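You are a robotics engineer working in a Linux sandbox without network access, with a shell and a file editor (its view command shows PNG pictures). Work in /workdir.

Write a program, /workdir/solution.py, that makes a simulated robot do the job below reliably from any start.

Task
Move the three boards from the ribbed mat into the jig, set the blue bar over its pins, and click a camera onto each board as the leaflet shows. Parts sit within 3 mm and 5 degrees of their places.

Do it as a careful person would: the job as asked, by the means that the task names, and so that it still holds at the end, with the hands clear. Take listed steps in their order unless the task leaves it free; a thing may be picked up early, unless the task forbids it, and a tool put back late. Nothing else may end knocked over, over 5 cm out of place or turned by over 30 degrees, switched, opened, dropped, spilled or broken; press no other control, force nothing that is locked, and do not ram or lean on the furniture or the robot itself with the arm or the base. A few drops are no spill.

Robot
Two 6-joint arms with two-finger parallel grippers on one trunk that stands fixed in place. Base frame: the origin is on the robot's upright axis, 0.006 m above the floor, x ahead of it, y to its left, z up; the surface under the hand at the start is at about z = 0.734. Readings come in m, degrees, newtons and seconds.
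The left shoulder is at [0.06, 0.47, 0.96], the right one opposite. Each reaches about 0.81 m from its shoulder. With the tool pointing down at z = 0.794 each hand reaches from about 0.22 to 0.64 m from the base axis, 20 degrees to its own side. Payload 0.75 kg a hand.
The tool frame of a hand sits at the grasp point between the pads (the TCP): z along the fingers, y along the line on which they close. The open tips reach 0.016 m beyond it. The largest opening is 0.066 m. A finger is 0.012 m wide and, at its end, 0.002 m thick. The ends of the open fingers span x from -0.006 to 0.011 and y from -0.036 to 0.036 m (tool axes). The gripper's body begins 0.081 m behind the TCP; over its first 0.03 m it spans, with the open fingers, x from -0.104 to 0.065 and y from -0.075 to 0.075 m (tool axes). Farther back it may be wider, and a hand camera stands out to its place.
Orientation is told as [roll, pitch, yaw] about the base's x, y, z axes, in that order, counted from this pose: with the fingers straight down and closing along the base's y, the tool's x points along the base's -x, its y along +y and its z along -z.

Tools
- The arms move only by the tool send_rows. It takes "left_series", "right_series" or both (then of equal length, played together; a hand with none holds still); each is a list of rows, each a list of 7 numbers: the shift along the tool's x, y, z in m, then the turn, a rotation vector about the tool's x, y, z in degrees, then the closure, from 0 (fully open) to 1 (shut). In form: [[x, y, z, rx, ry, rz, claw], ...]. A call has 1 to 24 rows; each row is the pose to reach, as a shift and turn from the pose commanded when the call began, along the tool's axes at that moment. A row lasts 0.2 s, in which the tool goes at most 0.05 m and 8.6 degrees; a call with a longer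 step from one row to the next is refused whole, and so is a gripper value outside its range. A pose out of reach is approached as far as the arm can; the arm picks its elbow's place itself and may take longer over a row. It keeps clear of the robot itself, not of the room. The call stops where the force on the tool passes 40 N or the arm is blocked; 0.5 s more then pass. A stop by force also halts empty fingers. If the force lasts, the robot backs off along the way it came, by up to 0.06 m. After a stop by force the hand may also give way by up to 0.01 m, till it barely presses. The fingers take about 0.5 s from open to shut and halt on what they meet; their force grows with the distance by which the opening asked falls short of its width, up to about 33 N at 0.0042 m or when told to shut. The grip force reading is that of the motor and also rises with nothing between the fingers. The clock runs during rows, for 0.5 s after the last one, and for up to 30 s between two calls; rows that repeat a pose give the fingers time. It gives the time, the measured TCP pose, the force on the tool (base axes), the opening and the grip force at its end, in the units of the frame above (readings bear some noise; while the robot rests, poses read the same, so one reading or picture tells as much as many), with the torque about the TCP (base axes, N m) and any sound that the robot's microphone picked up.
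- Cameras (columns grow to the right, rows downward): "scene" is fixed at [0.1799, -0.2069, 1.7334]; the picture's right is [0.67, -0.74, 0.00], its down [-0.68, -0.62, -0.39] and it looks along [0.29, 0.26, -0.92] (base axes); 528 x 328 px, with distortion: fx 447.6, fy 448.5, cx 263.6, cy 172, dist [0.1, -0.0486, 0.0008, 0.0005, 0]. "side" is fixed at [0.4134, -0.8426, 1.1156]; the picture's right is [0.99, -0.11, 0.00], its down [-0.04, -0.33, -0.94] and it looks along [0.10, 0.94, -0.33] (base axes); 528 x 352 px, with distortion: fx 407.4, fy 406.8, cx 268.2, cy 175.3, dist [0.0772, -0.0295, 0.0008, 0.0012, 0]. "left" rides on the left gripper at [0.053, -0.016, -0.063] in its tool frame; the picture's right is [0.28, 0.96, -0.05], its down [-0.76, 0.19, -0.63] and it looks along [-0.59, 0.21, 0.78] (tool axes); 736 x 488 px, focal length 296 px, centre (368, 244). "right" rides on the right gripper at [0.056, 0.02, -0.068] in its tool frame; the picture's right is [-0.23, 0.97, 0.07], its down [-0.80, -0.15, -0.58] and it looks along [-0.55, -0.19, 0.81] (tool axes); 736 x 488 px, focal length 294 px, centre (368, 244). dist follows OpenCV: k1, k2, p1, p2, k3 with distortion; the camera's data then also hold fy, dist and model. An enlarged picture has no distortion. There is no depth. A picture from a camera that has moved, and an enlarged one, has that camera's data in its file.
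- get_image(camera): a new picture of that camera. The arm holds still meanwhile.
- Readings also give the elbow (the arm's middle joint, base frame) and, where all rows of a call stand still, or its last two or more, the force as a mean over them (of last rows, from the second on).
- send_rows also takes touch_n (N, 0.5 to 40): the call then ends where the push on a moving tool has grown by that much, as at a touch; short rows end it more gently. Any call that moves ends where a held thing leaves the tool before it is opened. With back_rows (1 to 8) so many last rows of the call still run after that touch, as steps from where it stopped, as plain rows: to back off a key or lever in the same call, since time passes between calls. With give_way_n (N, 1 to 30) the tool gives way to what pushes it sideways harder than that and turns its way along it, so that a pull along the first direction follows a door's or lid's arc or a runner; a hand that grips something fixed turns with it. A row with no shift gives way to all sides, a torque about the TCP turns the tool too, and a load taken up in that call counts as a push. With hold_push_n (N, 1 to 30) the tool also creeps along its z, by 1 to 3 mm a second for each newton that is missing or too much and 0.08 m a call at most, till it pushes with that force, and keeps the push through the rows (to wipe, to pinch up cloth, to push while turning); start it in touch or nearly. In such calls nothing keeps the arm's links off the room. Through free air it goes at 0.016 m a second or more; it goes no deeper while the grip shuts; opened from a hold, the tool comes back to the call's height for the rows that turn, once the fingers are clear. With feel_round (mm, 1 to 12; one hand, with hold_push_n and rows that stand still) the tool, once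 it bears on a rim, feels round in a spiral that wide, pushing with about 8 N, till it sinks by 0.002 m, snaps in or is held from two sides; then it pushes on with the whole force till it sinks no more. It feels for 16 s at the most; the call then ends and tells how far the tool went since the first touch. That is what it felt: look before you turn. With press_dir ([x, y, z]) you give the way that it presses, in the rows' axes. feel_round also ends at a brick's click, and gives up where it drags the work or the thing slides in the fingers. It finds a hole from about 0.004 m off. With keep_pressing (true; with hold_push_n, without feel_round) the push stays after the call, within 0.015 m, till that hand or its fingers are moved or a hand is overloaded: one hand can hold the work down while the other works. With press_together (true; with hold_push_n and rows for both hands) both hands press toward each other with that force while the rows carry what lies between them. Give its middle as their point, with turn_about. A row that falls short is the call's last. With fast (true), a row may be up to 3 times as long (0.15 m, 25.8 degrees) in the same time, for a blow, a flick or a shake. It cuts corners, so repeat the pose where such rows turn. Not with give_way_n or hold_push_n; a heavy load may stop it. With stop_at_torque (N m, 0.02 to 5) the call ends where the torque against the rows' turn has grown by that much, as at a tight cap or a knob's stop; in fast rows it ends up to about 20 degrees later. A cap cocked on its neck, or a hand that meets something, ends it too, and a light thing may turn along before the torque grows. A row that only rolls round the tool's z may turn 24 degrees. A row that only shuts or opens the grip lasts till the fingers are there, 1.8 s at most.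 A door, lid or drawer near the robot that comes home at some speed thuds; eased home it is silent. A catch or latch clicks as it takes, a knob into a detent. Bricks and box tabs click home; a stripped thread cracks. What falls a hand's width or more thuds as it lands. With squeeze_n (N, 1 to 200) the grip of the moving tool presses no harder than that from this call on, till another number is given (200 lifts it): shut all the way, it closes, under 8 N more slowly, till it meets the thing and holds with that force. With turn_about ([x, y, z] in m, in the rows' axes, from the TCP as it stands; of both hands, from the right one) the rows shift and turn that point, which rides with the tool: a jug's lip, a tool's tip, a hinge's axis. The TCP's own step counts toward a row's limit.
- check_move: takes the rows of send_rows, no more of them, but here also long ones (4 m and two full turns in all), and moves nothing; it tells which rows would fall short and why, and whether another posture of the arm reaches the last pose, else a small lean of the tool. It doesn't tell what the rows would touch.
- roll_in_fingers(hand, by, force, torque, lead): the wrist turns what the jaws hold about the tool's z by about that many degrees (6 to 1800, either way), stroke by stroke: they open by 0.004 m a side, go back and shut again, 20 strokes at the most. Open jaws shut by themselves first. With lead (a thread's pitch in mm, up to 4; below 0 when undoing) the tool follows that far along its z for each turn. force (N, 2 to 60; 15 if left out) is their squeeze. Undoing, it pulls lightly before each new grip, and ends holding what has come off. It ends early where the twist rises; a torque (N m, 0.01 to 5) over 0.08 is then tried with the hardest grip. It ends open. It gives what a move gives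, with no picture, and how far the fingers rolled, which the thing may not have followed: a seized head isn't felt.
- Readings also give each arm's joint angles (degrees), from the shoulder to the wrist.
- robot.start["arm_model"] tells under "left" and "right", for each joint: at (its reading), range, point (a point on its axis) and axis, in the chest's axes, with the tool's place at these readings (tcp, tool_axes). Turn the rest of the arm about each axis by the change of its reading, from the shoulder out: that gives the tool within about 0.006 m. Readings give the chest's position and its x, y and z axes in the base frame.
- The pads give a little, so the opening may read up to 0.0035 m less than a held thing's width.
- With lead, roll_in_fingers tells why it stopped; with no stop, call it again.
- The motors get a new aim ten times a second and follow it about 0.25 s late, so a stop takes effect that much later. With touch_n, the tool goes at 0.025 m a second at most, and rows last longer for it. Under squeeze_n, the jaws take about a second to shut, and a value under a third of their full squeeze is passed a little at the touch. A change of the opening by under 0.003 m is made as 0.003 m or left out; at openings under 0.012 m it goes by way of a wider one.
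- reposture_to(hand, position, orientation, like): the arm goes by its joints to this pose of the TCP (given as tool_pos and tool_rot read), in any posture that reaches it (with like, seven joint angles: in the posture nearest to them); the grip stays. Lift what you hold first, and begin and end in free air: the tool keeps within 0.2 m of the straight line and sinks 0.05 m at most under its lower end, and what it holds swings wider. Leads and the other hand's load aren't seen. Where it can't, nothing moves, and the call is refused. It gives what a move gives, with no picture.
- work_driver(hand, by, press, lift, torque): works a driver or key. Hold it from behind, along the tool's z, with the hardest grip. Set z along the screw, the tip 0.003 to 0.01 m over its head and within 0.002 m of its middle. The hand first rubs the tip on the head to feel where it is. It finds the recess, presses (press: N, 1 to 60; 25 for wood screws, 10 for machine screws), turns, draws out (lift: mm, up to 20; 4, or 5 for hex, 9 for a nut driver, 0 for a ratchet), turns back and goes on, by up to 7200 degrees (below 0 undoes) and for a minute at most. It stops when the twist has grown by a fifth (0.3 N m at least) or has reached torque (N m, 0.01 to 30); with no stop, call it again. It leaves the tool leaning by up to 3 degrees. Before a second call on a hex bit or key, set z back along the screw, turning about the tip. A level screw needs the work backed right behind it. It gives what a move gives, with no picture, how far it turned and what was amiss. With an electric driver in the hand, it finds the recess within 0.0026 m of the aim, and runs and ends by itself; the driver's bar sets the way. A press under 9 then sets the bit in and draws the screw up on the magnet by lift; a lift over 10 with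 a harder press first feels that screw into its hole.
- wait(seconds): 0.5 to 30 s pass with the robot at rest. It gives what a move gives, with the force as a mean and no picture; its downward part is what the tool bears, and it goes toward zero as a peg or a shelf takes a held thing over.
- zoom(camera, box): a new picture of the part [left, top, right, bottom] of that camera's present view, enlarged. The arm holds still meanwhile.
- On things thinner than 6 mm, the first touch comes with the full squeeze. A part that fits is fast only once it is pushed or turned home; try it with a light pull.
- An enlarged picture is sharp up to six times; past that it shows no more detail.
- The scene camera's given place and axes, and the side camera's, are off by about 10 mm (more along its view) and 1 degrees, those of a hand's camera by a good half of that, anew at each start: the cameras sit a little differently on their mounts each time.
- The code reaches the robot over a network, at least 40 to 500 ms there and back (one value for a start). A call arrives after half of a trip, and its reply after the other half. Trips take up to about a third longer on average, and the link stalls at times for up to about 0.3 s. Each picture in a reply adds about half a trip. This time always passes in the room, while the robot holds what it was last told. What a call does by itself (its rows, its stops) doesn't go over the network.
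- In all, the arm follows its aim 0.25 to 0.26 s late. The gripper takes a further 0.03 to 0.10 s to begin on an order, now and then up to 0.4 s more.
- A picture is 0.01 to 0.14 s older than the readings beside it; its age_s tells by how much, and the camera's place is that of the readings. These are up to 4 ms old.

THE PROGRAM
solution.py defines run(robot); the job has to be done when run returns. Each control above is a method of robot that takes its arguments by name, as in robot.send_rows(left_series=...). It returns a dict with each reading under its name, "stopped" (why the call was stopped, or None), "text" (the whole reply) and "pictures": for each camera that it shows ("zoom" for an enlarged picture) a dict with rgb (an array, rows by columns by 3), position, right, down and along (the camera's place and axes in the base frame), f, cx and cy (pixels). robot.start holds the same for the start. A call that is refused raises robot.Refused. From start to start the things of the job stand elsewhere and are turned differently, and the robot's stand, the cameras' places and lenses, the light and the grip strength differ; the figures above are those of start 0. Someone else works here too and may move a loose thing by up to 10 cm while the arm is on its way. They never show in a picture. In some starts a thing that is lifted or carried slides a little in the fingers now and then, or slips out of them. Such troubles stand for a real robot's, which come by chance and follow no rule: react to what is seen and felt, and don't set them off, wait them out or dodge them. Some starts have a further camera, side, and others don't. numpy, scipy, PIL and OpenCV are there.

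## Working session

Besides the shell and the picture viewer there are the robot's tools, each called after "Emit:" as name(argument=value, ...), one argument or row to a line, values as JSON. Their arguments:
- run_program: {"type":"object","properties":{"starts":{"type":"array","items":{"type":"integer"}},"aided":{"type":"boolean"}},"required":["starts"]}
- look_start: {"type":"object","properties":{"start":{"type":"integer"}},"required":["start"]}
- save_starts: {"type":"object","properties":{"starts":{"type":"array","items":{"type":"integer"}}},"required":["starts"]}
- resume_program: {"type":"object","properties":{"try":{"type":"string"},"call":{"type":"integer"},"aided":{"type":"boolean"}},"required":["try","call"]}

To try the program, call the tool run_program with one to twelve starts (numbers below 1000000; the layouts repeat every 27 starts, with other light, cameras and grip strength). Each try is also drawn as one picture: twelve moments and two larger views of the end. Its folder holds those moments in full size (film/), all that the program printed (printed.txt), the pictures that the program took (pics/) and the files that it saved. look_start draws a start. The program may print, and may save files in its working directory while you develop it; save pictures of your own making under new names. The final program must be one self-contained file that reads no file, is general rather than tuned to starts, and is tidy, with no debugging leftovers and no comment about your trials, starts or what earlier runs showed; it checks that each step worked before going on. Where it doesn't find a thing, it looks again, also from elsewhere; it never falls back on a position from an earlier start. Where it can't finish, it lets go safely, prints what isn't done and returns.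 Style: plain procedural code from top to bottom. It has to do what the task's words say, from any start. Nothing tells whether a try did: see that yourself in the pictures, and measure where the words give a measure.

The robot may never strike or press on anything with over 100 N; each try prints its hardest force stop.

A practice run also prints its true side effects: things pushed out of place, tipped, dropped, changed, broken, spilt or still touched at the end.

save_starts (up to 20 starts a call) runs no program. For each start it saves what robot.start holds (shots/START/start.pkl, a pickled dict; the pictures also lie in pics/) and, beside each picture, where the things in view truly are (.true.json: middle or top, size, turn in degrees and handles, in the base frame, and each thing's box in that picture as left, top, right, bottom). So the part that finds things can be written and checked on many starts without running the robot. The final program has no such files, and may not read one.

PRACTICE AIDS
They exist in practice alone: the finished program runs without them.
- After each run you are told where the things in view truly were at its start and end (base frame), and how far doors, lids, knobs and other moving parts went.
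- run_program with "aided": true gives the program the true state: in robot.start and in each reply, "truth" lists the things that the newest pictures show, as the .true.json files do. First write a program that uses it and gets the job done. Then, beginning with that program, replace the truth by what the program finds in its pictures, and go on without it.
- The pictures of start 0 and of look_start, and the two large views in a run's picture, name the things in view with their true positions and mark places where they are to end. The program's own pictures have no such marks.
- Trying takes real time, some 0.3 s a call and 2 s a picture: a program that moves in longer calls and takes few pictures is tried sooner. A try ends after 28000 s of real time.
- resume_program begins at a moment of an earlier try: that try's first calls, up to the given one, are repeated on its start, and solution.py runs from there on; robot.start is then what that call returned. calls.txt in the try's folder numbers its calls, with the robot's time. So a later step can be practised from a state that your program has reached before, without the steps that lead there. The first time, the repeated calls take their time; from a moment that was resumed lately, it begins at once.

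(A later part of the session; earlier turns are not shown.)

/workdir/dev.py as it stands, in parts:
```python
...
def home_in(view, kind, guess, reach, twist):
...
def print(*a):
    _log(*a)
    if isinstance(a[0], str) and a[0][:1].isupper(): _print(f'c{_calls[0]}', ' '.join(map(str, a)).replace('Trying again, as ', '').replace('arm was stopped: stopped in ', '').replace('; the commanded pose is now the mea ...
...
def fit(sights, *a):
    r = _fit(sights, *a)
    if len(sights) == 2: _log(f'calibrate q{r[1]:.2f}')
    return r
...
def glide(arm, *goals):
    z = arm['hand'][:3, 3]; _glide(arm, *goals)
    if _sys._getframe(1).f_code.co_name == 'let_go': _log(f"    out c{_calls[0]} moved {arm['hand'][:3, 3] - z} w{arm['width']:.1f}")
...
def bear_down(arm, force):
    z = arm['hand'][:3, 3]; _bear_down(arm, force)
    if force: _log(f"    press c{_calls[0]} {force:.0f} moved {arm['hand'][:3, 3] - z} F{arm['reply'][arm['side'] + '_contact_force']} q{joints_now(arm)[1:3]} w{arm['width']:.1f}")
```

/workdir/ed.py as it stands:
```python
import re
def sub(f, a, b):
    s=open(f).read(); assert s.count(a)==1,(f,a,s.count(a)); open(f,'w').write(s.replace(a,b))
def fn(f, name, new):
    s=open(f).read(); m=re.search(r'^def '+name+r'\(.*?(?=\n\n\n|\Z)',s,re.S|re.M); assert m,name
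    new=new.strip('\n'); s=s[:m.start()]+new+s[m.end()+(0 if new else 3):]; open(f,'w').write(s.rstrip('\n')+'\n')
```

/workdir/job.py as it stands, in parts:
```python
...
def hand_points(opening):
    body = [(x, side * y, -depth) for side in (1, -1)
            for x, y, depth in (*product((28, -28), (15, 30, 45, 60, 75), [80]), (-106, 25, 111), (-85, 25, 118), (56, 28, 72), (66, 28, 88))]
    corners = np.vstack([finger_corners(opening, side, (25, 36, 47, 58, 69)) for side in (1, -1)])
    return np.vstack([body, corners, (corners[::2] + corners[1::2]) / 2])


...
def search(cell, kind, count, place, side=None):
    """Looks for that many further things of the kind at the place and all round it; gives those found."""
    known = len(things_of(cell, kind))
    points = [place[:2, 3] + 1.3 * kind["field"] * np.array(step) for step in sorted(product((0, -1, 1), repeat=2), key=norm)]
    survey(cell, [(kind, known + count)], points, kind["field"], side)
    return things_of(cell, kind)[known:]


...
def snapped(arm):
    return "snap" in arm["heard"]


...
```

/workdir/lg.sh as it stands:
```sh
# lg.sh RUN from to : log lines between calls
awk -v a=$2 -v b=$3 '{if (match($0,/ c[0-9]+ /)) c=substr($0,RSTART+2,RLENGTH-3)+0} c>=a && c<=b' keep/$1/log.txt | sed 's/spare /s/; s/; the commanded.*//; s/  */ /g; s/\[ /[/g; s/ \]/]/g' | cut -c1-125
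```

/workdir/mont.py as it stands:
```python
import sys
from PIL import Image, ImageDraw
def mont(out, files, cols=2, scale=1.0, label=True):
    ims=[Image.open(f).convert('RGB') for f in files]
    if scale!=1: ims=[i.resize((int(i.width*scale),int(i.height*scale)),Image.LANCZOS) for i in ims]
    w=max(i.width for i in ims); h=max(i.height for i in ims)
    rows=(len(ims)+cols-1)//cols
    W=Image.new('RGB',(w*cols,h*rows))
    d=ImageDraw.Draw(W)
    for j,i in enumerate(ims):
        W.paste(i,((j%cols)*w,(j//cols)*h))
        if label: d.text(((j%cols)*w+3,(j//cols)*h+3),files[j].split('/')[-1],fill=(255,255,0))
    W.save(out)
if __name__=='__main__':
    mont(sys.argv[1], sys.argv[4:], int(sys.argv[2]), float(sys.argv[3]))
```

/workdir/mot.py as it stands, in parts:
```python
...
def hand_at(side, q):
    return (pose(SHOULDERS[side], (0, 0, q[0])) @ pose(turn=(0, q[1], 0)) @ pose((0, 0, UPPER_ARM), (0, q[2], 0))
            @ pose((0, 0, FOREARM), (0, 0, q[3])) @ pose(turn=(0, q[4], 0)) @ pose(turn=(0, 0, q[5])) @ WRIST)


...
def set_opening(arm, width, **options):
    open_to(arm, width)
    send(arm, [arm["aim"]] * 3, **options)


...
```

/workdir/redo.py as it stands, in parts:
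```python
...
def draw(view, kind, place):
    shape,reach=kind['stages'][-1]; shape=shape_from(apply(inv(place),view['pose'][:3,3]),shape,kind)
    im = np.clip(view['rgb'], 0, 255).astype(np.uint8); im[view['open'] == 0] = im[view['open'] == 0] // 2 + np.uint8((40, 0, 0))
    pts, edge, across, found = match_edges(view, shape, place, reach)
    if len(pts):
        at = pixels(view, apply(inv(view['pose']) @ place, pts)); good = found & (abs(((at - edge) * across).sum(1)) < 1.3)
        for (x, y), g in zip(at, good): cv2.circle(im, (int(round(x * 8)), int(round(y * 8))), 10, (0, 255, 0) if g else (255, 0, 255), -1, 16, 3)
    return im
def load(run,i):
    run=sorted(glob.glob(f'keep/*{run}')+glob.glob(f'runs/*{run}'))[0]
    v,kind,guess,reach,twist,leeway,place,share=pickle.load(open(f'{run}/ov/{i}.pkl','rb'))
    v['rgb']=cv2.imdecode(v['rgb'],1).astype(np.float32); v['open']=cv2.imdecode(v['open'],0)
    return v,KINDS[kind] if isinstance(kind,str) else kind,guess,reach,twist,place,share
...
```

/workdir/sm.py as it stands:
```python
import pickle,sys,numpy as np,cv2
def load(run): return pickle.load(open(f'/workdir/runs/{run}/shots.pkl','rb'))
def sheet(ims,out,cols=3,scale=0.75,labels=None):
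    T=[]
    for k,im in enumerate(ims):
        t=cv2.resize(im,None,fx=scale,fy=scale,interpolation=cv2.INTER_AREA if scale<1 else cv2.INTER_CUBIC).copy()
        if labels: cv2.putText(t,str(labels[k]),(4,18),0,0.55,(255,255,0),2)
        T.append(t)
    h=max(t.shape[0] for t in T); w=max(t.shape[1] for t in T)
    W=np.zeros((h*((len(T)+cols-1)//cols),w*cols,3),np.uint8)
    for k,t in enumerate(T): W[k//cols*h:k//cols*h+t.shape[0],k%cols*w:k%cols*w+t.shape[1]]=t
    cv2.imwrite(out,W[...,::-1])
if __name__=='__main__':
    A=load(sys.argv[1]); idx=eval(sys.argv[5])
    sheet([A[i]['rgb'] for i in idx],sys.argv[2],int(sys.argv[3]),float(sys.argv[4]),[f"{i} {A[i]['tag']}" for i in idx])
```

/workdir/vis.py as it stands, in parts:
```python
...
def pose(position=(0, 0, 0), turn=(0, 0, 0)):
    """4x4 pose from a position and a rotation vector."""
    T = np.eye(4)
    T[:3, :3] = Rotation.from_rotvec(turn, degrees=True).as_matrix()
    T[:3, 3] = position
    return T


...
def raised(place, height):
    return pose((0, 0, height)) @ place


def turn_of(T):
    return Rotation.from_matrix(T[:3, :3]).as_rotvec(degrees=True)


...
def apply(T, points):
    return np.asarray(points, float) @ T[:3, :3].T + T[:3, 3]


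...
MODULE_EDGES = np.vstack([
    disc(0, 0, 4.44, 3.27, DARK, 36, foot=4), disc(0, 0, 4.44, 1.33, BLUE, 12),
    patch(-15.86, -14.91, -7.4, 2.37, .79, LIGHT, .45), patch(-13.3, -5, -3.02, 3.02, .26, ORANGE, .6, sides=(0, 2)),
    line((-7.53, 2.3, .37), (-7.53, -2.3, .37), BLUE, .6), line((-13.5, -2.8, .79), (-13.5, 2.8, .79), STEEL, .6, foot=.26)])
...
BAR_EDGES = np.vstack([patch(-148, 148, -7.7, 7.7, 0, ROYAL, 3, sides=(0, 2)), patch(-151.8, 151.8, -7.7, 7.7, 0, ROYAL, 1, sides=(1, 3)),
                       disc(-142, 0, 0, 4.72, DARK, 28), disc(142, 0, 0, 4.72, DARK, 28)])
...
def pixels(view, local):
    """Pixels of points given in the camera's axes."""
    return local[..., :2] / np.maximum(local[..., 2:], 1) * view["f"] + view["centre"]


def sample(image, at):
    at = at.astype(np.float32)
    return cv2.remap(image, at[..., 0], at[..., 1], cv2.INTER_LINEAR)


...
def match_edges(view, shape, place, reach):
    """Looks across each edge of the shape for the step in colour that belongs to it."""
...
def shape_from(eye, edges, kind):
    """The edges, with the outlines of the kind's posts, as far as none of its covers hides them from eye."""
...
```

Emit:
resume_program(
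  try="052_start51",
  call=705,
)

```text
start 51: the program ran to its end; ended at 1622 s after 7 calls; force stops 0; side effects: none; picture: runs/057_start51/film.png
truly, at the start (base frame, m): terminal board middle [0.527, 0.359, 0.752], turned 95.0 degrees; terminal board middle [0.563, 0.25, 0.752], turned 99.0 degrees; terminal board middle [0.544, 0.154, 0.752], turned -71.0 degrees; hold-down bar middle [0.38, -0.06, 0.741], turned -93.0 degrees; scanner camera module middle [0.461, -0.276, 0.75], turned -137.0 degrees; scanner camera module middle [0.422, -0.308, 0.75], turned -141.0 degrees; scanner camera module middle [0.495, -0.311, 0.75], turned 38.0 degrees; scanner camera module middle [0.456, -0.347, 0.75], turned -153.0 degrees; module rest middle [0.459, -0.31, 0.74], turned -138.0 degrees; second receipt printer middle [0.468, 0.236, 0.757], turned to -12.9 degrees (shut 0.0, open 40.0); first receipt printer middle [0.431, 0.351, 0.757], turned to -12.9 degrees (shut 0.0, open 40.0)
truly, at the end (base frame, m): terminal board middle [0.561, 0.012, 0.756], turned -85.0 degrees; terminal board middle [0.568, -0.08, 0.756], turned -85.0 degrees; terminal board middle [0.575, -0.172, 0.756], turned -85.0 degrees; hold-down bar middle [0.52, -0.083, 0.766], turned -85.0 degrees; scanner camera module middle [0.601, 0.008, 0.761], turned -87.0 degrees; scanner camera module middle [0.422, -0.308, 0.75], turned -141.0 degrees; scanner camera module middle [0.494, -0.312, 0.75], turned 38.0 degrees; scanner camera module middle [0.608, -0.084, 0.76], turned -85.0 degrees; second receipt printer middle [0.662, -0.077, 0.768], turned to -0.0 degrees (shut 0.0, open 40.0); third receipt printer middle [0.669, -0.167, 0.768], turned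 to -0.0 degrees (shut 0.0, open 40.0); first receipt printer middle [0.653, 0.028, 0.768], turned to -0.0 degrees (shut 0.0, open 40.0); camera leaflet middle [0.831, -0.102, 0.865], turned -84.0 degrees; module rest middle [0.459, -0.31, 0.74], turned -139.0 degrees; ribbed foam mat middle [0.585, 0.256, 0.739], turned -86.0 degrees; carton of card readers middle [0.812, 0.242, 0.815], turned -53.0 degrees; carton of shield cans middle [0.81, 0.245, 0.76], turned -48.0 degrees
truly, parts that move: second receipt printer turns from 0 (shut) to 40 (open) degrees: -12.9 at the start, -12.9 to 0 on the way, -0 at the end; first receipt printer turns from 0 (shut) to 40 (open) degrees: -12.9 at the start, -12.9 to -0 on the way, -0 at the end; third receipt printer turns from 0 (shut) to 40 (open) degrees: -0 at the start, -0 to -0 on the way, -0 at the end
open 1.3s w12.4 g0.1 [-0.6 -0.3 -0.3]
back 1.8s w15.4 g0.2 [-8.2  0.2 -1.1]
up 2.5s w15.4 g0.0 [-7.6  2.5 27.7]
[-0.1  0.1 -1.3] [ 3.4 -0.4  0.4]
real 8 cpu 2
```

```bash
cd /workdir && python - <<'EOF'
from ed import *
fn('job.py','let_go','''
def let_go(arm, thing):
    """Beside a snapped camera the fingers have little room and would lift its board, so they first slide out backwards."""
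    bear_down(arm, 0)
    grip = thing.pop("grip")
    thing.update(place=arm["hand"] @ inv(grip), misses=0)
    set_opening(arm, arm["width"] + 3.4 if snapped(arm) else thing["kind"]["release"])
    for back in (9, 12, 15):
        if snapped(arm) and (grip - inv(thing["place"]) @ arm["hand"])[0, 3] < 6:
            glide(arm, thing["place"] @ pose((-back, 0, -3)) @ grip)
    glide(arm, raised(arm["hand"], 30))
''')
EOF
sh lg.sh 052_start51 920 942 | grep -v "^plan\|nudge"; sh lg.sh 052_start51 678 683;  sh lg.sh 052_start42 398 402 | grep -v ^plan; sh lg.sh 052_start42 288 297; K=keep/052_start51/ov; python mont.py v/a.png 3 0.6 $K/276.jpg $K/278.jpg $K/$(sh lg.sh 052_start51 682 682 | grep -o "#[0-9]*" | tr -d '#').jpg
```

```text
 #310 c920 jig hover r2 q0.70 d[-0.3 -0.3 0.2] [0. 0. 0.]
hover board [0.4 0.2 6.4] [0.1 -1.4 -0.1]
 press c923 7 moved [-0.1 -0.3 -2.] F[5.7, 2.9, 5.7] q[66.1 47.4] w60.0
 rattle c924 2.0 moved [0. -0. -0.2]
 #311 c925 board check_hold r5 q0.75 d[0.1 0. 0.3] [0. 1.4 -0.2]
 #312 c926 jig press_home r3 q0.71 d[0.1 -0.1 -0.6] [0.1 -0.1 0.]
press_home board [-0. -0.1 0.2] [-0.1 0.1 0.]
 out c929 moved [0.2 1.1 30.9] w66.0
 #313 c931 board on_seat r16 q0.33 d[1. -3.6 1.2] [-3.1 0.9 2.5]
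Trying again, as the board is not seen on its seat
 #314 c937 board discover r7.5 q0.79 d[0. -0. -0.6] [0.2 0.1 0.1]
 #315 c940 board approach r32 q0.36 d[-6.8 -3.6 -0.] [-1.7 -0.4 1.9]
Trying again, as the board was not seen where it was expected
 #220 c678 camera check_hold r5 q0.76 d[0. 1.1 0.1] [0.2 -0.2 0.]
== state 678 click_on cpu 128
 #221 c681 camera check_hold r5 q0.79 d[-0. -0. 0.1] [0. -0.1 -0.1]
 #222 c682 jig bring_over r32 q0.21 d[-9.4 -2.7 12.5] [-0.4 0.3 -4.8]
Trying again, as the jig was not seen where it was expected
plan camera [617.1 -83.3 851.2] cost 8.5 right lean 40 flip 
== state 684 click_on cpu 131
 #147 c400 camera approach r32 q0.37 d[-15.7 15.2 0.3] [2. 0.7 -0.9]
Trying again, as the camera was not seen where it was expected
 rattle c288 2.4 moved [-0.2 0.5 -0.3]
 #108 c289 bar check_hold r5 q0.46 d[-5.2 1.1 -8.] [0.4 6.8 1.]
 #109 c290 jig press_home r3 q0.76 d[1. 0.7 -0.] [0. -0.1 -0.]
press_home bar [-6.8 4.8 -6.3] [-3.2 6.6 1.8]
 out c293 moved [0.1 -0.6 32.5] w36.2
 #110 c295 bar on_seat r16 q0.71 d[-1. 4.8 0.3] [0. -0.4 2.5]
 #111 c296 jig on_seat r16 q0.83 d[-1. -1.2 0.1] [-0.2 0.2 0.]
check bar [-2.1 5.6 -0.1] [0.2 -0.2 2.5]
Trying again, as the bar is not seen on its seat
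```

View /workdir/v/a.png

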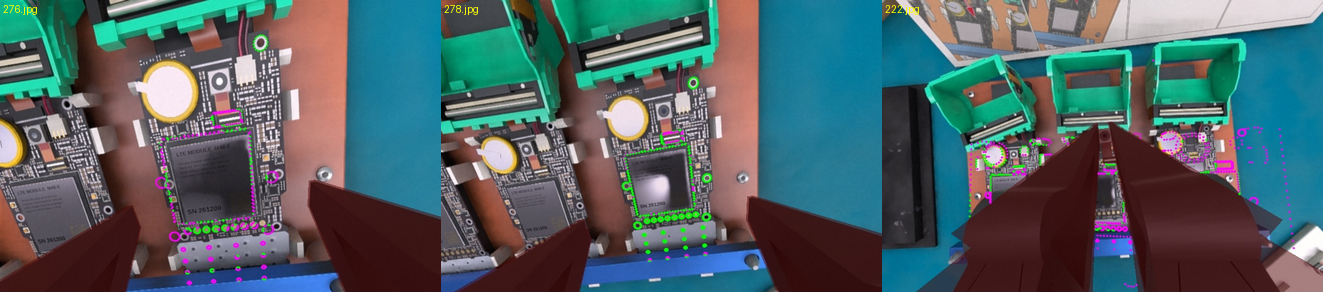

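```bash
cd /workdir && cat redo.py; for r in keep/03[5-9]_* keep/052_*; do grep -H " q0\.[0-4]" $r/log.txt; done | grep -v "start[34]0.*camera check_hold" | sed 's/keep.//; s/.log.txt: *#/ /; s/ d\[.*//; s/_start/_/' | awk '{k=$1" "$4" "$5" "$6; n[k]++; l[k]=l[k]" "$2":"substr($7,3)} END{for(k in n) print k, l[k]}' | sort -k2,3 | cut -c1-110
```

```text
"""offline: redo home_in on saved overlays: python redo.py run '(i,j)' cols ; writes v/a.png"""
import sys,pickle,glob
from job import *
from sm import sheet
np.set_printoptions(suppress=True,precision=1)
KINDS={k['name']:k for k in (BOARD,BAR,CAMERA,JIG,REST)}
def draw(view, kind, place):
    shape,reach=kind['stages'][-1]; shape=shape_from(apply(inv(place),view['pose'][:3,3]),shape,kind)
    im = np.clip(view['rgb'], 0, 255).astype(np.uint8); im[view['open'] == 0] = im[view['open'] == 0] // 2 + np.uint8((40, 0, 0))
    pts, edge, across, found = match_edges(view, shape, place, reach)
    if len(pts):
        at = pixels(view, apply(inv(view['pose']) @ place, pts)); good = found & (abs(((at - edge) * across).sum(1)) < 1.3)
        for (x, y), g in zip(at, good): cv2.circle(im, (int(round(x * 8)), int(round(y * 8))), 10, (0, 255, 0) if g else (255, 0, 255), -1, 16, 3)
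    return im
def load(run,i):
    run=sorted(glob.glob(f'keep/*{run}')+glob.glob(f'runs/*{run}'))[0]
    v,kind,guess,reach,twist,leeway,place,share=pickle.load(open(f'{run}/ov/{i}.pkl','rb'))
    v['rgb']=cv2.imdecode(v['rgb'],1).astype(np.float32); v['open']=cv2.imdecode(v['open'],0)
    return v,KINDS[kind] if isinstance(kind,str) else kind,guess,reach,twist,place,share
if __name__=='__main__':
    ims=[];idx=list(eval(sys.argv[2]))
    for i in idx:
        v,kind,guess,reach,twist,place,share=load(sys.argv[1],i)
        p,q=home_in(v,kind,guess,reach,twist); d=inv(guess[0])@p
        print(i,kind['name'],f'q {share:.2f}->{q:.2f}',d[:3,3],turn_of(d),'vs old',(inv(place)@p)[:3,3]); ims.append(draw(v,kind,p))
    cols=int(sys.argv[3]) if len(sys.argv)>3 else 2
    sheet(ims,'v/a.png',cols,min(1,1600/736/cols),idx)
039_15 bar check_hold r5  87:.49
052_42 bar check_hold r5  98:.41 100:.47 108:.46
052_53 bar check_hold r5  95:.48
052_42 bar discover r10  122:.45
039_2 board approach r8  15:.07
052_31 board approach r8  56:.01
052_51 board approach r32  315:.36
052_51 board approach r8  276:.28 279:.28 282:.26 285:.27 288:.27 291:.27 294:.28 297:.27 318:.34 321:.33
035_12 board check_hold r5  11:.47
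035_20 board discover r7.5  4:.23 7:.25
035_24 board discover r7.5  3:.13
035_3 board discover r7.5  55:.32 56:.41 57:.13 59:.34 61:.28 62:.23 64:.42 65:.40 67:.32 68:.41 69:.15 71:.33
035_8 board discover r7.5  3:.49 12:.14 13:.02 62:.38 63:.11 64:.26 66:.28 67:.38 68:.18 70:.36 71:.07 72:.27 
039_0 board discover r7.5  73:.37
039_1 board discover r7.5  3:.33 7:.33
052_31 board discover r7.5  4:.38
052_51 board discover r7.5  41:.42 59:.47 115:.26
035_13 board grasp r8  56:.01
035_6 board grasp r8  13:.03
052_51 board on_seat r16  251:.40 313:.33
052_42 camera approach r32  147:.37
039_5 camera discover r2.5  143:.27
052_51 camera on_seat r16  271:.49
035_12 jig bring_over r8  140:.47
035_15 jig bring_over r8  168:.47 200:.49 208:.48
035_20 jig bring_over r8  71:.43 77:.41 83:.43 94:.42 100:.41 106:.42 117:.42 123:.43 129:.43
035_24 jig bring_over r62  130:.49
035_24 jig bring_over r8  116:.49 118:.48 126:.49 138:.47 140:.49 146:.49 150:.48 156:.49 162:.49 168:.49 170:
037_12 jig bring_over r32  55:.45
039_1 jig bring_over r32  43:.41 156:.19 166:.19
039_1 jig bring_over r42  158:.19
039_1 jig bring_over r8  45:.46 176:.37
039_4 jig bring_over r32  37:.27 47:.18 85:.32 97:.32 109:.34
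039_4 jig bring_over r42  39:.27 49:.23 87:.33 99:.32 111:.33
039_4 jig bring_over r52  51:.23 89:.31 101:.31 113:.33
052_42 jig bring_over r32  267:.49
052_51 jig bring_over r32  222:.21
052_29 jig hover r2  146:.49
052_51 jig on_seat r16  234:.47 272:.41
035_24 jig press_home r3  72:.48
039_5 jig press_home r3  160:.42
052_29 jig press_home r3  148:.48
035_15 jig set_in r2  162:.48 202:.49 210:.47
035_24 jig set_in r2  112:.36
039_5 jig set_in r2  162:.44
039_4 module rest discover  5:0
052_29 module rest discover  4:0
```

```bash
cd /workdir && cat > t1.py <<'EOF'
from redo import *
import time
cases=[('039_start1',i) for i in (43,156,158)]+[('039_start4',i) for i in (37,47,85,49)]+[('052_start51',222),('052_start42',267),('037_start12',55),('052_start42',147),('052_start51',315),('052_start51',276),('052_start51',313)]
for run,i in cases[int(sys.argv[1])::2]:
    v,kind,guess,reach,twist,place,share=load(run,i); t=time.time()
    R=[home_in(v,kind,[guess[0]@pose(turn=t)],reach,twist) for t in ((4,0,0),(-4,0,0),(0,4,0),(0,-4,0))]
    R.append(home_in(v,{**kind,'stages':kind['stages'][-1:]},guess[:1],reach,twist))
    R.append(home_in(v,{**kind,'stages':[(kind['stages'][0][0],kind['stages'][0][1]*2)]+kind['stages']},guess[:1],reach,twist))
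    p,q=max(R,key=lambda r:r[1]); d=inv(guess[0])@p
    print(run,i,kind['name'],f'{share:.2f}',' '.join(f'{r[1]:.2f}' for r in R),d[:3,3],turn_of(d),round(time.time()-t),flush=True)
EOF
python t1.py 0 & python t1.py 1; wait
```

```text
039_start1 43 jig 0.41 0.32 0.30 0.24 0.14 0.48 0.17 [ -1.8 -11.7   0.1] [-2.   0.5  2.8] 3
039_start1 156 jig 0.19 0.19 0.17 0.17 0.22 0.44 0.15 [-19.2 -14.5  -2.8] [-1.6 -1.4 -0.9] 4
039_start4 37 jig 0.27 0.17 0.21 0.18 0.21 0.21 0.20 [ 30.3 -13.9  -1.9] [-1.2 -0.1 -1.5] 3
039_start1 158 jig 0.19 0.13 0.15 0.16 0.18 0.24 0.18 [-19.9 -16.3  -0.5] [ 0.2  0.1 -0.7] 4
039_start4 85 jig 0.32 0.23 0.20 0.26 0.27 0.27 0.19 [ 8.8 16.2  4. ] [-0.9 -4.2 -1.7] 3
039_start4 47 jig 0.18 0.19 0.20 0.22 0.19 0.18 0.18 [-13.3   7.3  -4.2] [-0.3  2.6 -2.2] 3
052_start51 222 jig 0.21 0.34 0.16 0.17 0.38 0.27 0.22 [-1.5  5.8 -2.2] [ 0.9 -5.  -1.1] 4
039_start4 49 jig 0.23 0.19 0.22 0.19 0.22 0.19 0.17 [-2.3 -6.4 -2.7] [-0.3 -4.4 -7.8] 3
037_start12 55 jig 0.45 0.46 0.45 0.45 0.44 0.43 0.45 [-4.5  4.2  1.1] [0.2 0.6 0.5] 4
052_start42 267 jig 0.49 0.50 0.35 0.49 0.49 0.49 0.49 [-3.1 -1.7 -1.6] [0.5 0.8 0.5] 4
052_start42 147 camera 0.37 0.38 0.25 0.39 0.31 0.21 0.31 [-16.6   7.   -5.2] [ 0.9  4.5 -6.7] 1
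052_start51 315 board 0.36 0.27 0.73 0.62 0.72 0.72 0.36 [-7.4  0.8 -1.6] [ 0.1 -0.   0.4] 1
052_start51 276 board 0.28 0.32 0.84 0.84 0.83 0.84 0.84 [-1.5 -0.8 -0.3] [-0.1  0.7  0.1] 1
052_start51 313 board 0.33 0.26 0.34 0.31 0.75 0.75 0.34 [0.6 0.4 0.8] [-0.1  0.   0. ] 1
```

```bash
cd /workdir && cat > t1.py <<'EOF'
from redo import *
ims=[]
for run,i,t in (('052_start51',222,(0,-4,0)),('052_start42',267,(0,0,0)),('052_start29',146,(0,0,0)),('052_start42',147,(0,0,0))):
    v,kind,guess,reach,twist,place,share=load(run,i)
    p,q=home_in(v,kind,[guess[0]@pose(turn=t)],reach,twist); o=[q]
    for _ in range(3): p,q=home_in(v,kind,[p],4,2); o.append(q)
    d=inv(guess[0])@p; print(np.round(o,2).tolist(),d[:3,3],turn_of(d)); ims.append(draw(v,kind,p))
sheet(ims,'v/a.png',2,1,[0,1,2,3])
EOF
python t1.py
```

```text
[0.38, 0.38, 0.38, 0.38] [-1.4  5.8 -2.2] [ 1.  -4.7 -1. ]
[0.48, 0.49, 0.49, 0.49] [-3.2 -1.6 -1.5] [0.3 0.9 0.4]
[0.5, 0.49, 0.49, 0.49] [-0.   0.2  0.2] [ 0.  -0.2  0.1]
[0.37, 0.39, 0.38, 0.37] [-15.7  15.3   0.4] [ 2.3  1.7 -2.3]
```

View /workdir/v/a.png

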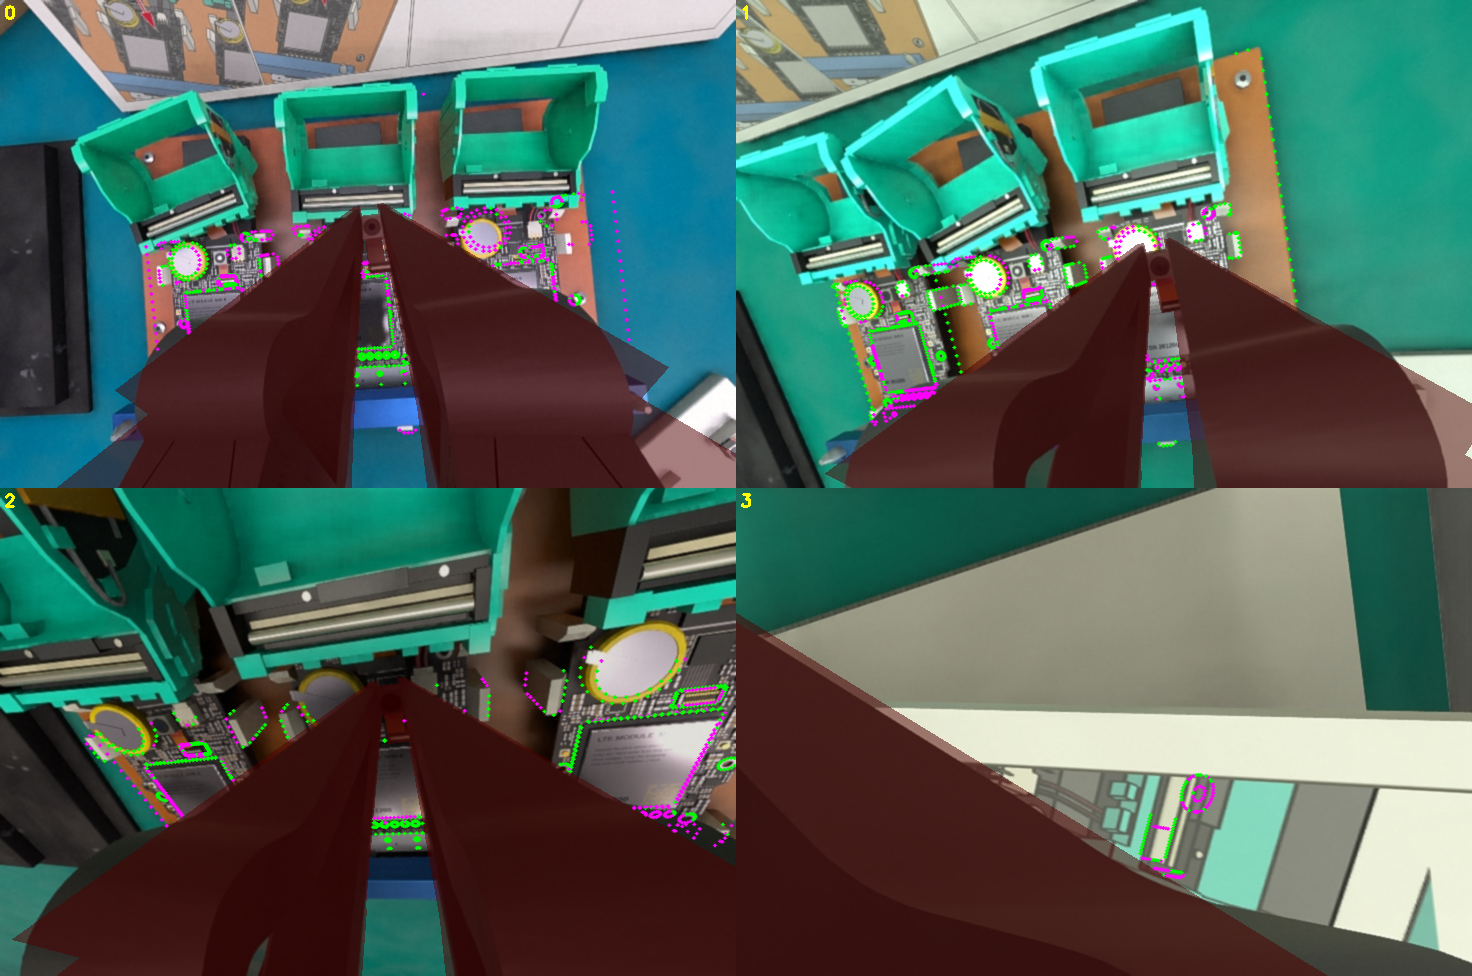

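```bash
cd /workdir && sh lg.sh 052_start42 385 404 | grep "discover\|plan" | cut -c1-90; cat > t1.py <<'EOF'
from redo import *
import time
def polish(view,kind,place,share,leeway):
    shapes=[(shape_from(apply(inv(place), view["pose"][:3, 3]), edges, kind),grain) for edges,grain in kind['stages']]
    for _ in range(4):
        points,_,_,found=match_edges(view,shapes[-1][0],place,shapes[-1][1])
        pivot=points[found].mean(0); ray=apply(inv(place), view["pose"][:3, 3])-pivot
        R=[]
        for move in [pose(s*ray*.05) for s in (1,-1)]+[pose(turn=s*t) for s in (4,-4) for t in np.eye(3)]:
            p=start=place@pose(pivot)@move@pose(-pivot)
            for shape,grain in shapes: p,q=fit([(view,shape)],start,grain*np.array([3,2,1.4,1,1]),leeway,p)
            R.append((p,q))
        p,q=max(R,key=lambda r:r[1])
        if q<share+.01: break
        place,share=p,q
    return place,share
cases=[('039_start1',i) for i in (43,156,158,176)]+[('039_start4',i) for i in (37,47,85,49)]+[('052_start51',222),('052_start42',267),('037_start12',55),('052_start29',146),('052_start51',315),('052_start51',276),('052_start51',313),('039_start5',160),('035_start24',116),('035_start15',168)]
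for run,i in cases[int(sys.argv[1])::2]:
    v,kind,guess,reach,twist,place,share=load(run,i); t=time.time()
    p,q=polish(v,kind,place,share,(15,15,10,3,3,5)); d=inv(guess[0])@p
    print(run,i,kind['name'],f'{share:.2f} {q:.2f}',d[:3,3],turn_of(d),round(time.time()-t,1),flush=True)
EOF
python t1.py 0 & python t1.py 1; wait
```

```text
039_start1 156 jig 0.19 0.19 [ 35.2  -4.7 -11. ] [-0.7  1.   7.3] 0.2
039_start1 43 jig 0.41 0.76 [ -7.2 -15.6  13.2] [-5.1 -5.3 -0.3] 0.2
039_start1 176 jig 0.37 0.70 [-1.6  3.5  4.4] [-3.6 -3.9 -0.2] 0.2
039_start1 158 jig 0.19 0.21 [35.4  3.7  6.5] [-0.4  1.6  1. ] 0.4
039_start4 47 jig 0.18 0.73 [-14.6  -4.  -19.2] [-0.1  1.5 -2.6] 0.3
039_start4 37 jig 0.27 0.30 [ -4.   -8.1 -15.4] [ 1.1  2.  -7.7] 0.2
039_start4 49 jig 0.23 0.29 [ -3.7  -4.6 -19.3] [ 0.5  3.2 -3.9] 0.2
039_start4 85 jig 0.32 0.71 [ 3.8 11.5 14.2] [ 9.4 -5.3 -4.9] 0.4
052_start42 267 jig 0.49 0.49 [-3.2 -1.6 -1.5] [0.3 0.9 0.4] 0.2
052_start29 146 jig 0.49 0.49 [-0.1  0.2  0.1] [ 0.  -0.2  0.1] 0.1
052_start51 276 board 0.28 0.84 [-1.5 -0.8 -0.2] [-0.1  0.7  0.1] 0.2
052_start51 222 jig 0.21 0.67 [ -4.3   6.6 -10.4] [ 6.2 -3.2 -2.4] 0.5
039_start5 160 jig 0.42 0.42 [ 0.1 -0.3 -0.5] [-0.2 -0.2  0. ] 0.2
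035_start15 168 jig 0.47 0.47 [-0.1  0.9  0.1] [ 0.   0.4 -0.2] 0.2
037_start12 55 jig 0.45 0.46 [-4.5  4.2  1.1] [0.1 0.5 0.5] 0.3
052_start51 315 board 0.36 0.38 [-6.4 -2.7  1.3] [-6.5 -1.1  4.2] 0.2
052_start51 313 board 0.33 0.38 [ 0.3 -4.5 -0.7] [-0.9  2.8  0.2] 0.2
035_start24 116 jig 0.49 0.49 [-0.9 -1.6 -0.4] [-0.1  0.3 -0.1] 0.2
```

```bash
cd /workdir && grep -n "camera discover\|^plan camera\|rest disc" keep/052_start42/log.txt | head -14 | sed 's/  */ /g' | cut -c1-110; grep -n "#147 " keep/052_start42/log.txt; python mont.py v/a.png 2 1 runs/052_start42/film/$(ls runs/052_start42/film | head -1); ls runs/052_start42/film | head -3
```

```text
8: #6 c16 module rest discover r10 q0.60 d[ 0.5 2.5 -1.6] [-0.5 -1. -1. ]
308: #146 c382 camera discover r2.5 q0.55 d[ 0. -0. -0.] [ 0. -0.4 0.1]
310:plan camera [842.3 188.8 795.2] cost 970330393.2 left lean 35 flip 
313: #148 c427 camera discover r2.5 q0.98 d[ 0.2 -0.2 0.4] [ 0.9 1.5 -0. ]
314:plan camera [ 515.1 -211.3 757.6] cost 6.4 right lean 10 flip ('spot', [330.0, -100.0, 748.0], -45)
329:plan camera [ 328.3 -101.1 749.9] cost 2.4 left lean 35 flip 
377: #177 c514 camera discover r2.5 q0.88 d[-0.1 0.1 0.4] [-0.7 -0.9 0.1]
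378:plan camera [617.7 86.6 772.3] cost 3.9 left lean 35 flip 
436: #202 c588 camera discover r2.5 q0.98 d[ 0.1 -0.2 0.5] [0.7 1.3 0. ]
437:plan camera [ 457.7 -211.3 760.2] cost 39.0 right lean 10 flip ('spot', [270.0, -275.0, 748.0], -165)
449: #209 c611 camera discover r2.5 q0.93 d[-0.1 0. -0.3] [ 0.9 -1.7 -0.4]
450:plan camera [ 279.8 -281.6 753.2] cost 35.7 right lean 45 flip 
483: #226 c655 camera discover r2.5 q0.96 d[-0.1 -0.2 0.2] [-0.9 -0.3 0.4]
484:plan camera [617.7 2.8 767. ] cost 48.0 right lean 45 flip 
311:  #147 c400 camera approach r32 q0.37 d[-15.7  15.2   0.3] [ 2.   0.7 -0.9]
00_0s.png
01_49s.png
02_101s.png
```

```bash
cd /workdir && for k in "module rest" "jig" "bar" "board" "camera"; do echo -n "$k: "; for r in keep/03[259]_* keep/052_*; do grep -h " $k discover" $r/log.txt | grep -o " q[01]\.[0-9]*" | sed 's/ q0//; s/ q1.00/.99/'; done | sort | cut -c2- | uniq -c | awk '{printf "%s%s ", $2, ($1>1? "x"$1:"")}'; echo; done; python mont.py v/a.png 3 0.5 keep/052_start42/ov/6.jpg keep/052_start29/ov/4.jpg keep/052_start53/ov/$(grep -m1 "rest disc" keep/052_start53/log.txt | grep -o "#[0-9]*" | tr -d '#').jpg
```

```text
module rest: 43 47 50 53 59 60x2 92 95 97 99x24 
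jig: 70 74 75x2 76 78 79 81x2 82x2 84x4 86 87x3 88x3 89 90x4 93 94x2 
bar: 45 50 73 76 82x3 83 84 85 86 87 89 91 93 95 98x2 99x17 
board: 02x2 04 05x2 06x7 07x4 08x5 09x2 10x3 11x8 12x4 13x2 14x4 15x3 16 17 18x2 19x2 22x3 23x6 24x4 25 26x12 27x10 28x7 29x6 30x3 32x11 33x6 34x5 35 36x5 37x8 38x10 39x3 40x4 41x19 42x4 43 44x2 47 49x2 50 51x4 52x4 53x2 54 57 61 64 66x2 67x6 68x2 69 73 74 75 77 78x2 79x3 80x3 82x2 84x7 85x5 86x9 87x10 88x17 89x32 90x14 91x12 92x21 93x17 94x10 95x2 96x3 97x5 98x2 99x2 
camera: 27 45 55 71 79 80 83 84 85x2 87x2 88x3 89x3 90x4 93x3 96x3 97 98x7 99x62 
```

View /workdir/v/a.png

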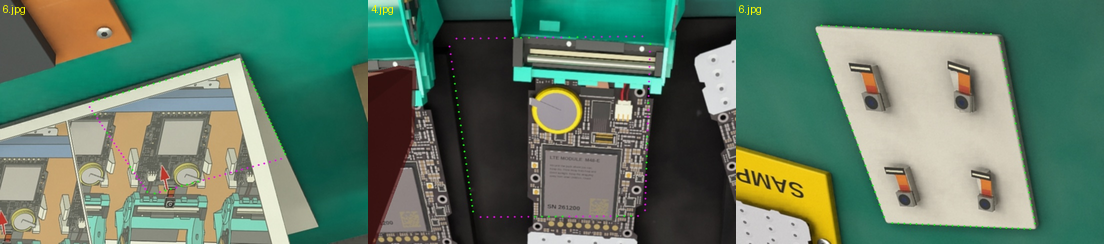

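```bash
cd /workdir && sh lg.sh 052_start51 108 117 | grep "press\|check\|on_seat\|out" | grep -v "#.*\(check_hold\|press_home\)"; sh lg.sh 052_start51 164 173 | grep "^press\|^check\|on_seat\|out"; sh lg.sh 052_start30 62 71 | grep "^press\|^check\|on_seat\|out"; echo; sh lg.sh 052_start51 236 350 | grep "^plan\|!!\|Trying\|c25[78]\|c27[45]\|c34[67]\|check_hold\|discover.*q0.[6-9]" | cut -c1-120
```

```text
 press c108 8 moved [-0.4 0.5 -0.9] F[3.9, -2.2, 9.3] q[76. 33.8] w60.0
press_home board [-0.5 -0.9 3.5] [-4. -1. -1.4]
 out c114 moved [-0.3 0.9 31.8] w66.0
 #39 c116 board on_seat r16 q0.93 d[-2. -3.3 3.7] [-3.4 -1. -1.6]
 #40 c117 jig on_seat r16 q0.68 d[-1.5 -2.6 0.4] [0.3 0.1 -0.3]
check board [-0.9 -0.8 2.8] [-3.7 -1.1 -1.4]
press_home board [0.4 -1.7 3.2] [-3.7 -0.9 -1.4]
 out c170 moved [-0.6 0.8 30.1] w66.0
 #57 c172 board on_seat r16 q0.94 d[-0.9 -4.2 3.7] [-3.7 -1. -1.6]
 #58 c173 jig on_seat r16 q0.67 d[-1.3 -2.7 0.5] [0.2 0.1 -0.3]
check board [-0. -1.6 2.8] [-3.8 -1.1 -1.3]
press_home board [-1.1 0.1 0.9] [-2.4 -0.1 -0.]
 out c68 moved [-0.6 -0.8 31.3] w66.0
 #25 c70 board on_seat r16 q0.91 d[1.1 -0.6 2.7] [-3.4 -1.4 0.4]
 #26 c71 jig on_seat r16 q0.61 d[1. 1.2 0.2] [-0.1 0. 0.2]
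check board [0.4 -1.8 2.7] [-3.2 -1.4 0.2]

plan board [290.5 99. 743.4] cost 3.6 right lean 30 flip 
 #85 c257 board approach r4 q0.94 d[0. -0. 0.] [0. 0. 0.]
 nudge c258 [-1.8 3.1 -30.3] miss [1.8 -3.1 30.3] s[35.3] F[-0.8, -4.2, 0.3] w66.0
Trying again, as the hand did not get to its goal
 #86 c265 board discover r7.5 q0.90 d[2.1 -0. -4.7] [-0. -0.8 0.2]
plan board [288.6 113.9 740.8] cost 6.4 right lean 25 flip 
 #90 c274 board approach r2 q0.95 d[-0.2 -0. -0.1] [-0. -0. 0.]
 nudge c275 [0.6 0.2 -9.5] miss [-0.4 0.9 8.3] s[30.2] F[0.0, -0.7, 1.3] w66.0
Trying again, as the hand did not get to its goal
Trying again, as the robot refused a call: it found no way there; nothing moved
 !! 279 [] stopped in row 5 (right hand): the force on the tool passed its limit at 49 N (the readings are from after th
Trying again, as the right arm was stopped: stopped in row 5 (right hand): the force on the tool passed its limit at 49 
 #91 c286 board discover r7.5 q0.90 d[2.9 0.5 -6.1] [-0.7 -1.3 -0.3]
plan board [288.2 115.1 741.] cost 7.6 left lean -15 normal ('spot', [290.0, 100.0, 744.0], 60)
 #97 c301 board check_hold r5 q0.95 d[0.1 0.2 0.] [-0. 0. -0.]
 !! 302 [] stopped in row 8 (left hand): the held thing left the tool
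Trying again, as the left arm was stopped: stopped in row 8 (left hand): the held thing left the tool
 #98 c311 board discover r7.5 q0.93 d[-0. -0.7 -2.] [0.3 3. -0.5]
plan board [269.4 80.2 742.5] cost 7.6 left lean -15 normal ('spot', [290.0, 100.0, 744.0], 60)
 #104 c325 board check_hold r5 q0.97 d[-1. -0.3 0.] [-0.1 0.1 -0.2]
plan board [288.3 99.2 743.2] cost 3.8 right lean 30 flip 
 #107 c346 board approach r4 q0.93 d[-0.2 -0.1 0.4] [0.1 -0. 0.]
 nudge c347 [6.9 3.5 -30.7] miss [-6.9 -3.5 30.7] s[34.6] F[-1.4, -4.0, 1.3] w66.0
Trying again, as the hand did not get to its goal
```

```bash
cd /workdir && python - <<'EOF'
import pickle
from job import *
np.set_printoptions(suppress=True,precision=0,linewidth=200)
P=hand_points(66)
for run in ('052_start51','052_start31'):
  M=pickle.load(open(f'keep/{run}/moves.pkl','rb')); n=0
  for i,m in enumerate(M):
    h=hand_at(m['side'],m['q1']); w=hand_at(m['side'],m['want'][-1])
    if m['free'] and norm((h-w)[:3,3])>7 and h[0,3]<330 and n<(13 if '51' in run else 2):
        n+=1; o=''
        for T in (h,m['aim1']):
            W=apply(T,P); c=np.maximum(W[:,0]-185,W[:,2]-842); k=c.argmin(); o+=f' {P[k]}{W[k]}'
        print(i,m['side'][0],h[:3,3],'miss',(h-w)[:3,3],o,m['q1'])
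EOF
sed -n '276,281p' runs/052_start51/calls.txt; python - <<'EOF'
import pickle
s=pickle.load(open('/workdir/shots/0/start.pkl','rb'))
print([j['range'] for j in s['arm_model']['right']['joints']] if 'joints' in s['arm_model']['right'] else str(s['arm_model']['right'])[:600])
EOF
```

```text
113 r [285. 110. 777.] miss [ 2. -3. 23.]  [-106.  -25. -111.][179.   5. 819.] [-106.  -25. -111.][178.  15. 801.] [  72.   58.   64.  -18.   30. -149.]
114 r [285. 110. 777.] miss [ 2. -3. 30.]  [-106.  -25. -111.][179.   5. 819.] [-106.  -25. -111.][180.  12. 790.] [  72.   58.   64.  -18.   30. -149.]
115 r [272.  96. 912.] miss [ 0.  3. 29.]  [-14. -46. -25.][220. 103. 925.] [-14. -35. -25.][230.  97. 913.] [  73.   44.   63.  -15.   45. -154.]
121 r [284. 113. 745.] miss [-0.  1.  8.]  [-106.  -25. -111.][182.   9. 799.] [-106.  -25. -111.][183.  13. 797.] [  71.   63.   58.   -9.   32. -157.]
122 r [284. 113. 745.] miss [  13.   23. -137.]  [-106.  -25. -111.][182.   9. 799.] [-14. -35. -25.][227.  95. 919.] [  71.   63.   58.   -9.   32. -157.]
123 r [270.  97. 895.] miss [-3. -0. 12.]  [-14. -35. -25.][228.  97. 912.] [-14. -35. -25.][226. 100. 920.] [  71.   45.   62.   -7.   45. -158.]
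134 l [302.  99. 810.] miss [ 7. -3.  7.]  [ 28.  75. -80.][229. 136. 889.] [ 28.  75. -80.][232. 133. 896.] [-50.  35.  95. -21.  42. -95.]
154 r [280.  97. 834.] miss [-6.  2. -4.]  [-22. -56. -47.][210.  88. 864.] [-22. -56. -47.][221.  91. 878.] [  71.   50.   67.   -9.   34. -163.]
155 r [276. 110. 784.] miss [-5. -2.  5.]  [-106.  -25. -111.][172.   3. 826.] [-106.  -25. -111.][176.  13. 827.] [  72.   57.   65.  -17.   30. -151.]
156 r [275. 110. 778.] miss [-7. -4. 24.]  [-106.  -25. -111.][172.   2. 821.] [-106.  -25. -111.][183.  14. 801.] [  72.   58.   65.  -16.   29. -151.]
157 r [275. 110. 778.] miss [-7. -4. 31.]  [-106.  -25. -111.][172.   2. 821.] [-106.  -25. -111.][180.  13. 787.] [  72.   58.   65.  -16.   29. -151.]
158 r [264.  93. 910.] miss [ 1.  1. 28.]  [-14. -35. -25.][222.  91. 926.] [-14. -35. -25.][224.  96. 914.] [  73.   44.   62.   -9.   48. -160.]
174 r [304. 155. 795.] miss [-6.  1. -4.]  [-106.  -25. -111.][200.  39. 801.] [-106.  -25. -111.][206.  46. 813.] [  72.   61.   61.  -34.   17. -136.]
74 r [ 233. -131.  753.] miss [ 0. -1.  9.]  [ 19. -66. -69.][ 176. -169.  822.] [ 28. -75. -80.][ 170. -167.  829.] [ 47.  37. 119.  79.  29.  49.]
75 r [ 244. -161.  896.] miss [1. 2. 9.]  [-14. -35. -25.][ 217. -195.  910.] [-14. -46. -25.][ 211. -196.  909.] [ 41.  11. 117.  44.  46.  87.]
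276 623.5 s send_rows
277 624.5 s send_rows
278 626.3 s send_rows
279 631.9 s send_rows
280 634.1 s send_rows
281 635.1 s reposture_to
{'at': [40.05, 6.0, 0.0, 93.72, 0.02, 81.49, 39.85], 'range': [[-175.0, 175.0], [-104.0, 70.0], [0.0, 0.0], [2.0, 178.0], [-175.0, 175.0], [-105.0, 126.0], [-175.0, 175.0]], 'point': [[0.06, -0.47, -0.048], [0.06, -0.47, 0.0], [0.06, -0.47, 0.0], [0.1293, -0.4117, 0.2921], [0.2802, -0.2849, 0.2584], [0.3557, -0.2214, 0.2415], [0.354, -0.2228, 0.1368]], 'axis': [[0.0, 0.0, 1.0], [-0.6435, 0.7655, 0.0], [0.0, 0.0, 0.0], [-0.6435, 0.7655, 0.0], [0.7545, 0.6343, -0.1688], [-0.6434, 0.7655, 0.0004], [-0.0164, -0.0133, -0.9998]], 'slides': [False, False, False, False, False, False, False], 'tcp': [0
```

```bash
cd /workdir && cat > t1.py <<'EOF'
from redo import *
import re
for d in sorted(glob.glob('keep/039_*')+glob.glob('keep/052_*')):
    o={'camera':[], 'bar':[]}; first=False
    for l in open(d+'/log.txt'):
        if ' grasp r' in l: first=2
        m=re.search(r'#(\d+) c\d+ (camera|bar) check_hold',l)
        if m and first:
            first-=1
            if first==0:
                v,kind,guess,reach,twist,place,share=load(d[5:],int(m[1])); e=kind['stages'][-1][0]
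                o[m[2]].append(f"{int(sample(v['open'],pixels(v,apply(inv(v['pose'])@guess[0],e[None,:,:3]))).sum())}:{share*100:.0f}")
    print(d[5:],*o['bar'],'|',*o['camera'])
print(len(MODULE_EDGES),len(BAR_EDGES))
EOF
python t1.py; K=keep/052_start42/ov; python mont.py v/a.png 3 0.6 $K/98.jpg $K/100.jpg $K/108.jpg; sh lg.sh 052_start42 255 290 | grep "bar" | cut -c1-90
```

```text
039_start0 97:88 | 59:72 62:73 57:75
039_start1 114:97 | 121:74 123:88 116:90 114:93 117:88 112:81
039_start15 70:74 | 56:67 117:74
039_start2 |
039_start24 |
039_start4 |
039_start5 114:90 | 100:87 100:83 62:82
039_start7 108:90 117:79 | 77:70 75:99 73:73
052_start29 111:84 | 115:82 111:87 113:89
052_start30 49:80 | 83:79 15:18 13:20 22:20
052_start31 |
052_start35 112:92 | 114:76 114:84 113:87
052_start40 118:74 | 35:23 30:35 35:33
052_start42 111:94 114:65 111:61 | 120:78 127:85 83:80 98:95 81:85
052_start51 126:93 | 78:82 117:79 114:89
052_start53 122:85 | 94:82 116:93 120:86 117:100
136 282
 #98 c260 bar check_hold r5 q0.41 d[-1.1 -4.1 0.1] [0. 1.3 -1.8]
press_home bar [6. 2.2 26.7] [0.2 -2.1 -1.5]
 #100 c264 bar check_hold r5 q0.47 d[2.2 0. 0.] [0. 1.1 -0.3]
press_home bar [9.2 2.4 27.] [-0.1 -1.4 -1.7]
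 #102 c268 bar check_hold r5 q0.51 d[0.7 0. -0.] [0. 0.5 0.1]
press_home bar [10.7 2.9 26.6] [-0.1 -1. -1.5]
 #104 c276 bar check_hold r5 q0.70 d[0.7 3.6 0.3] [-0. 0.1 1.5]
hover bar [2.4 5.9 28.9] [-2.3 1.8 2.1]
 #106 c283 bar check_hold r5 q0.74 d[-2.5 3.6 -1.6] [0. -0.8 2.8]
hover bar [-1.7 4.6 22.5] [-3.9 0.9 3.2]
 #108 c289 bar check_hold r5 q0.46 d[-5.2 1.1 -8.] [0.4 6.8 1.]
press_home bar [-6.8 4.8 -6.3] [-3.2 6.6 1.8]
```

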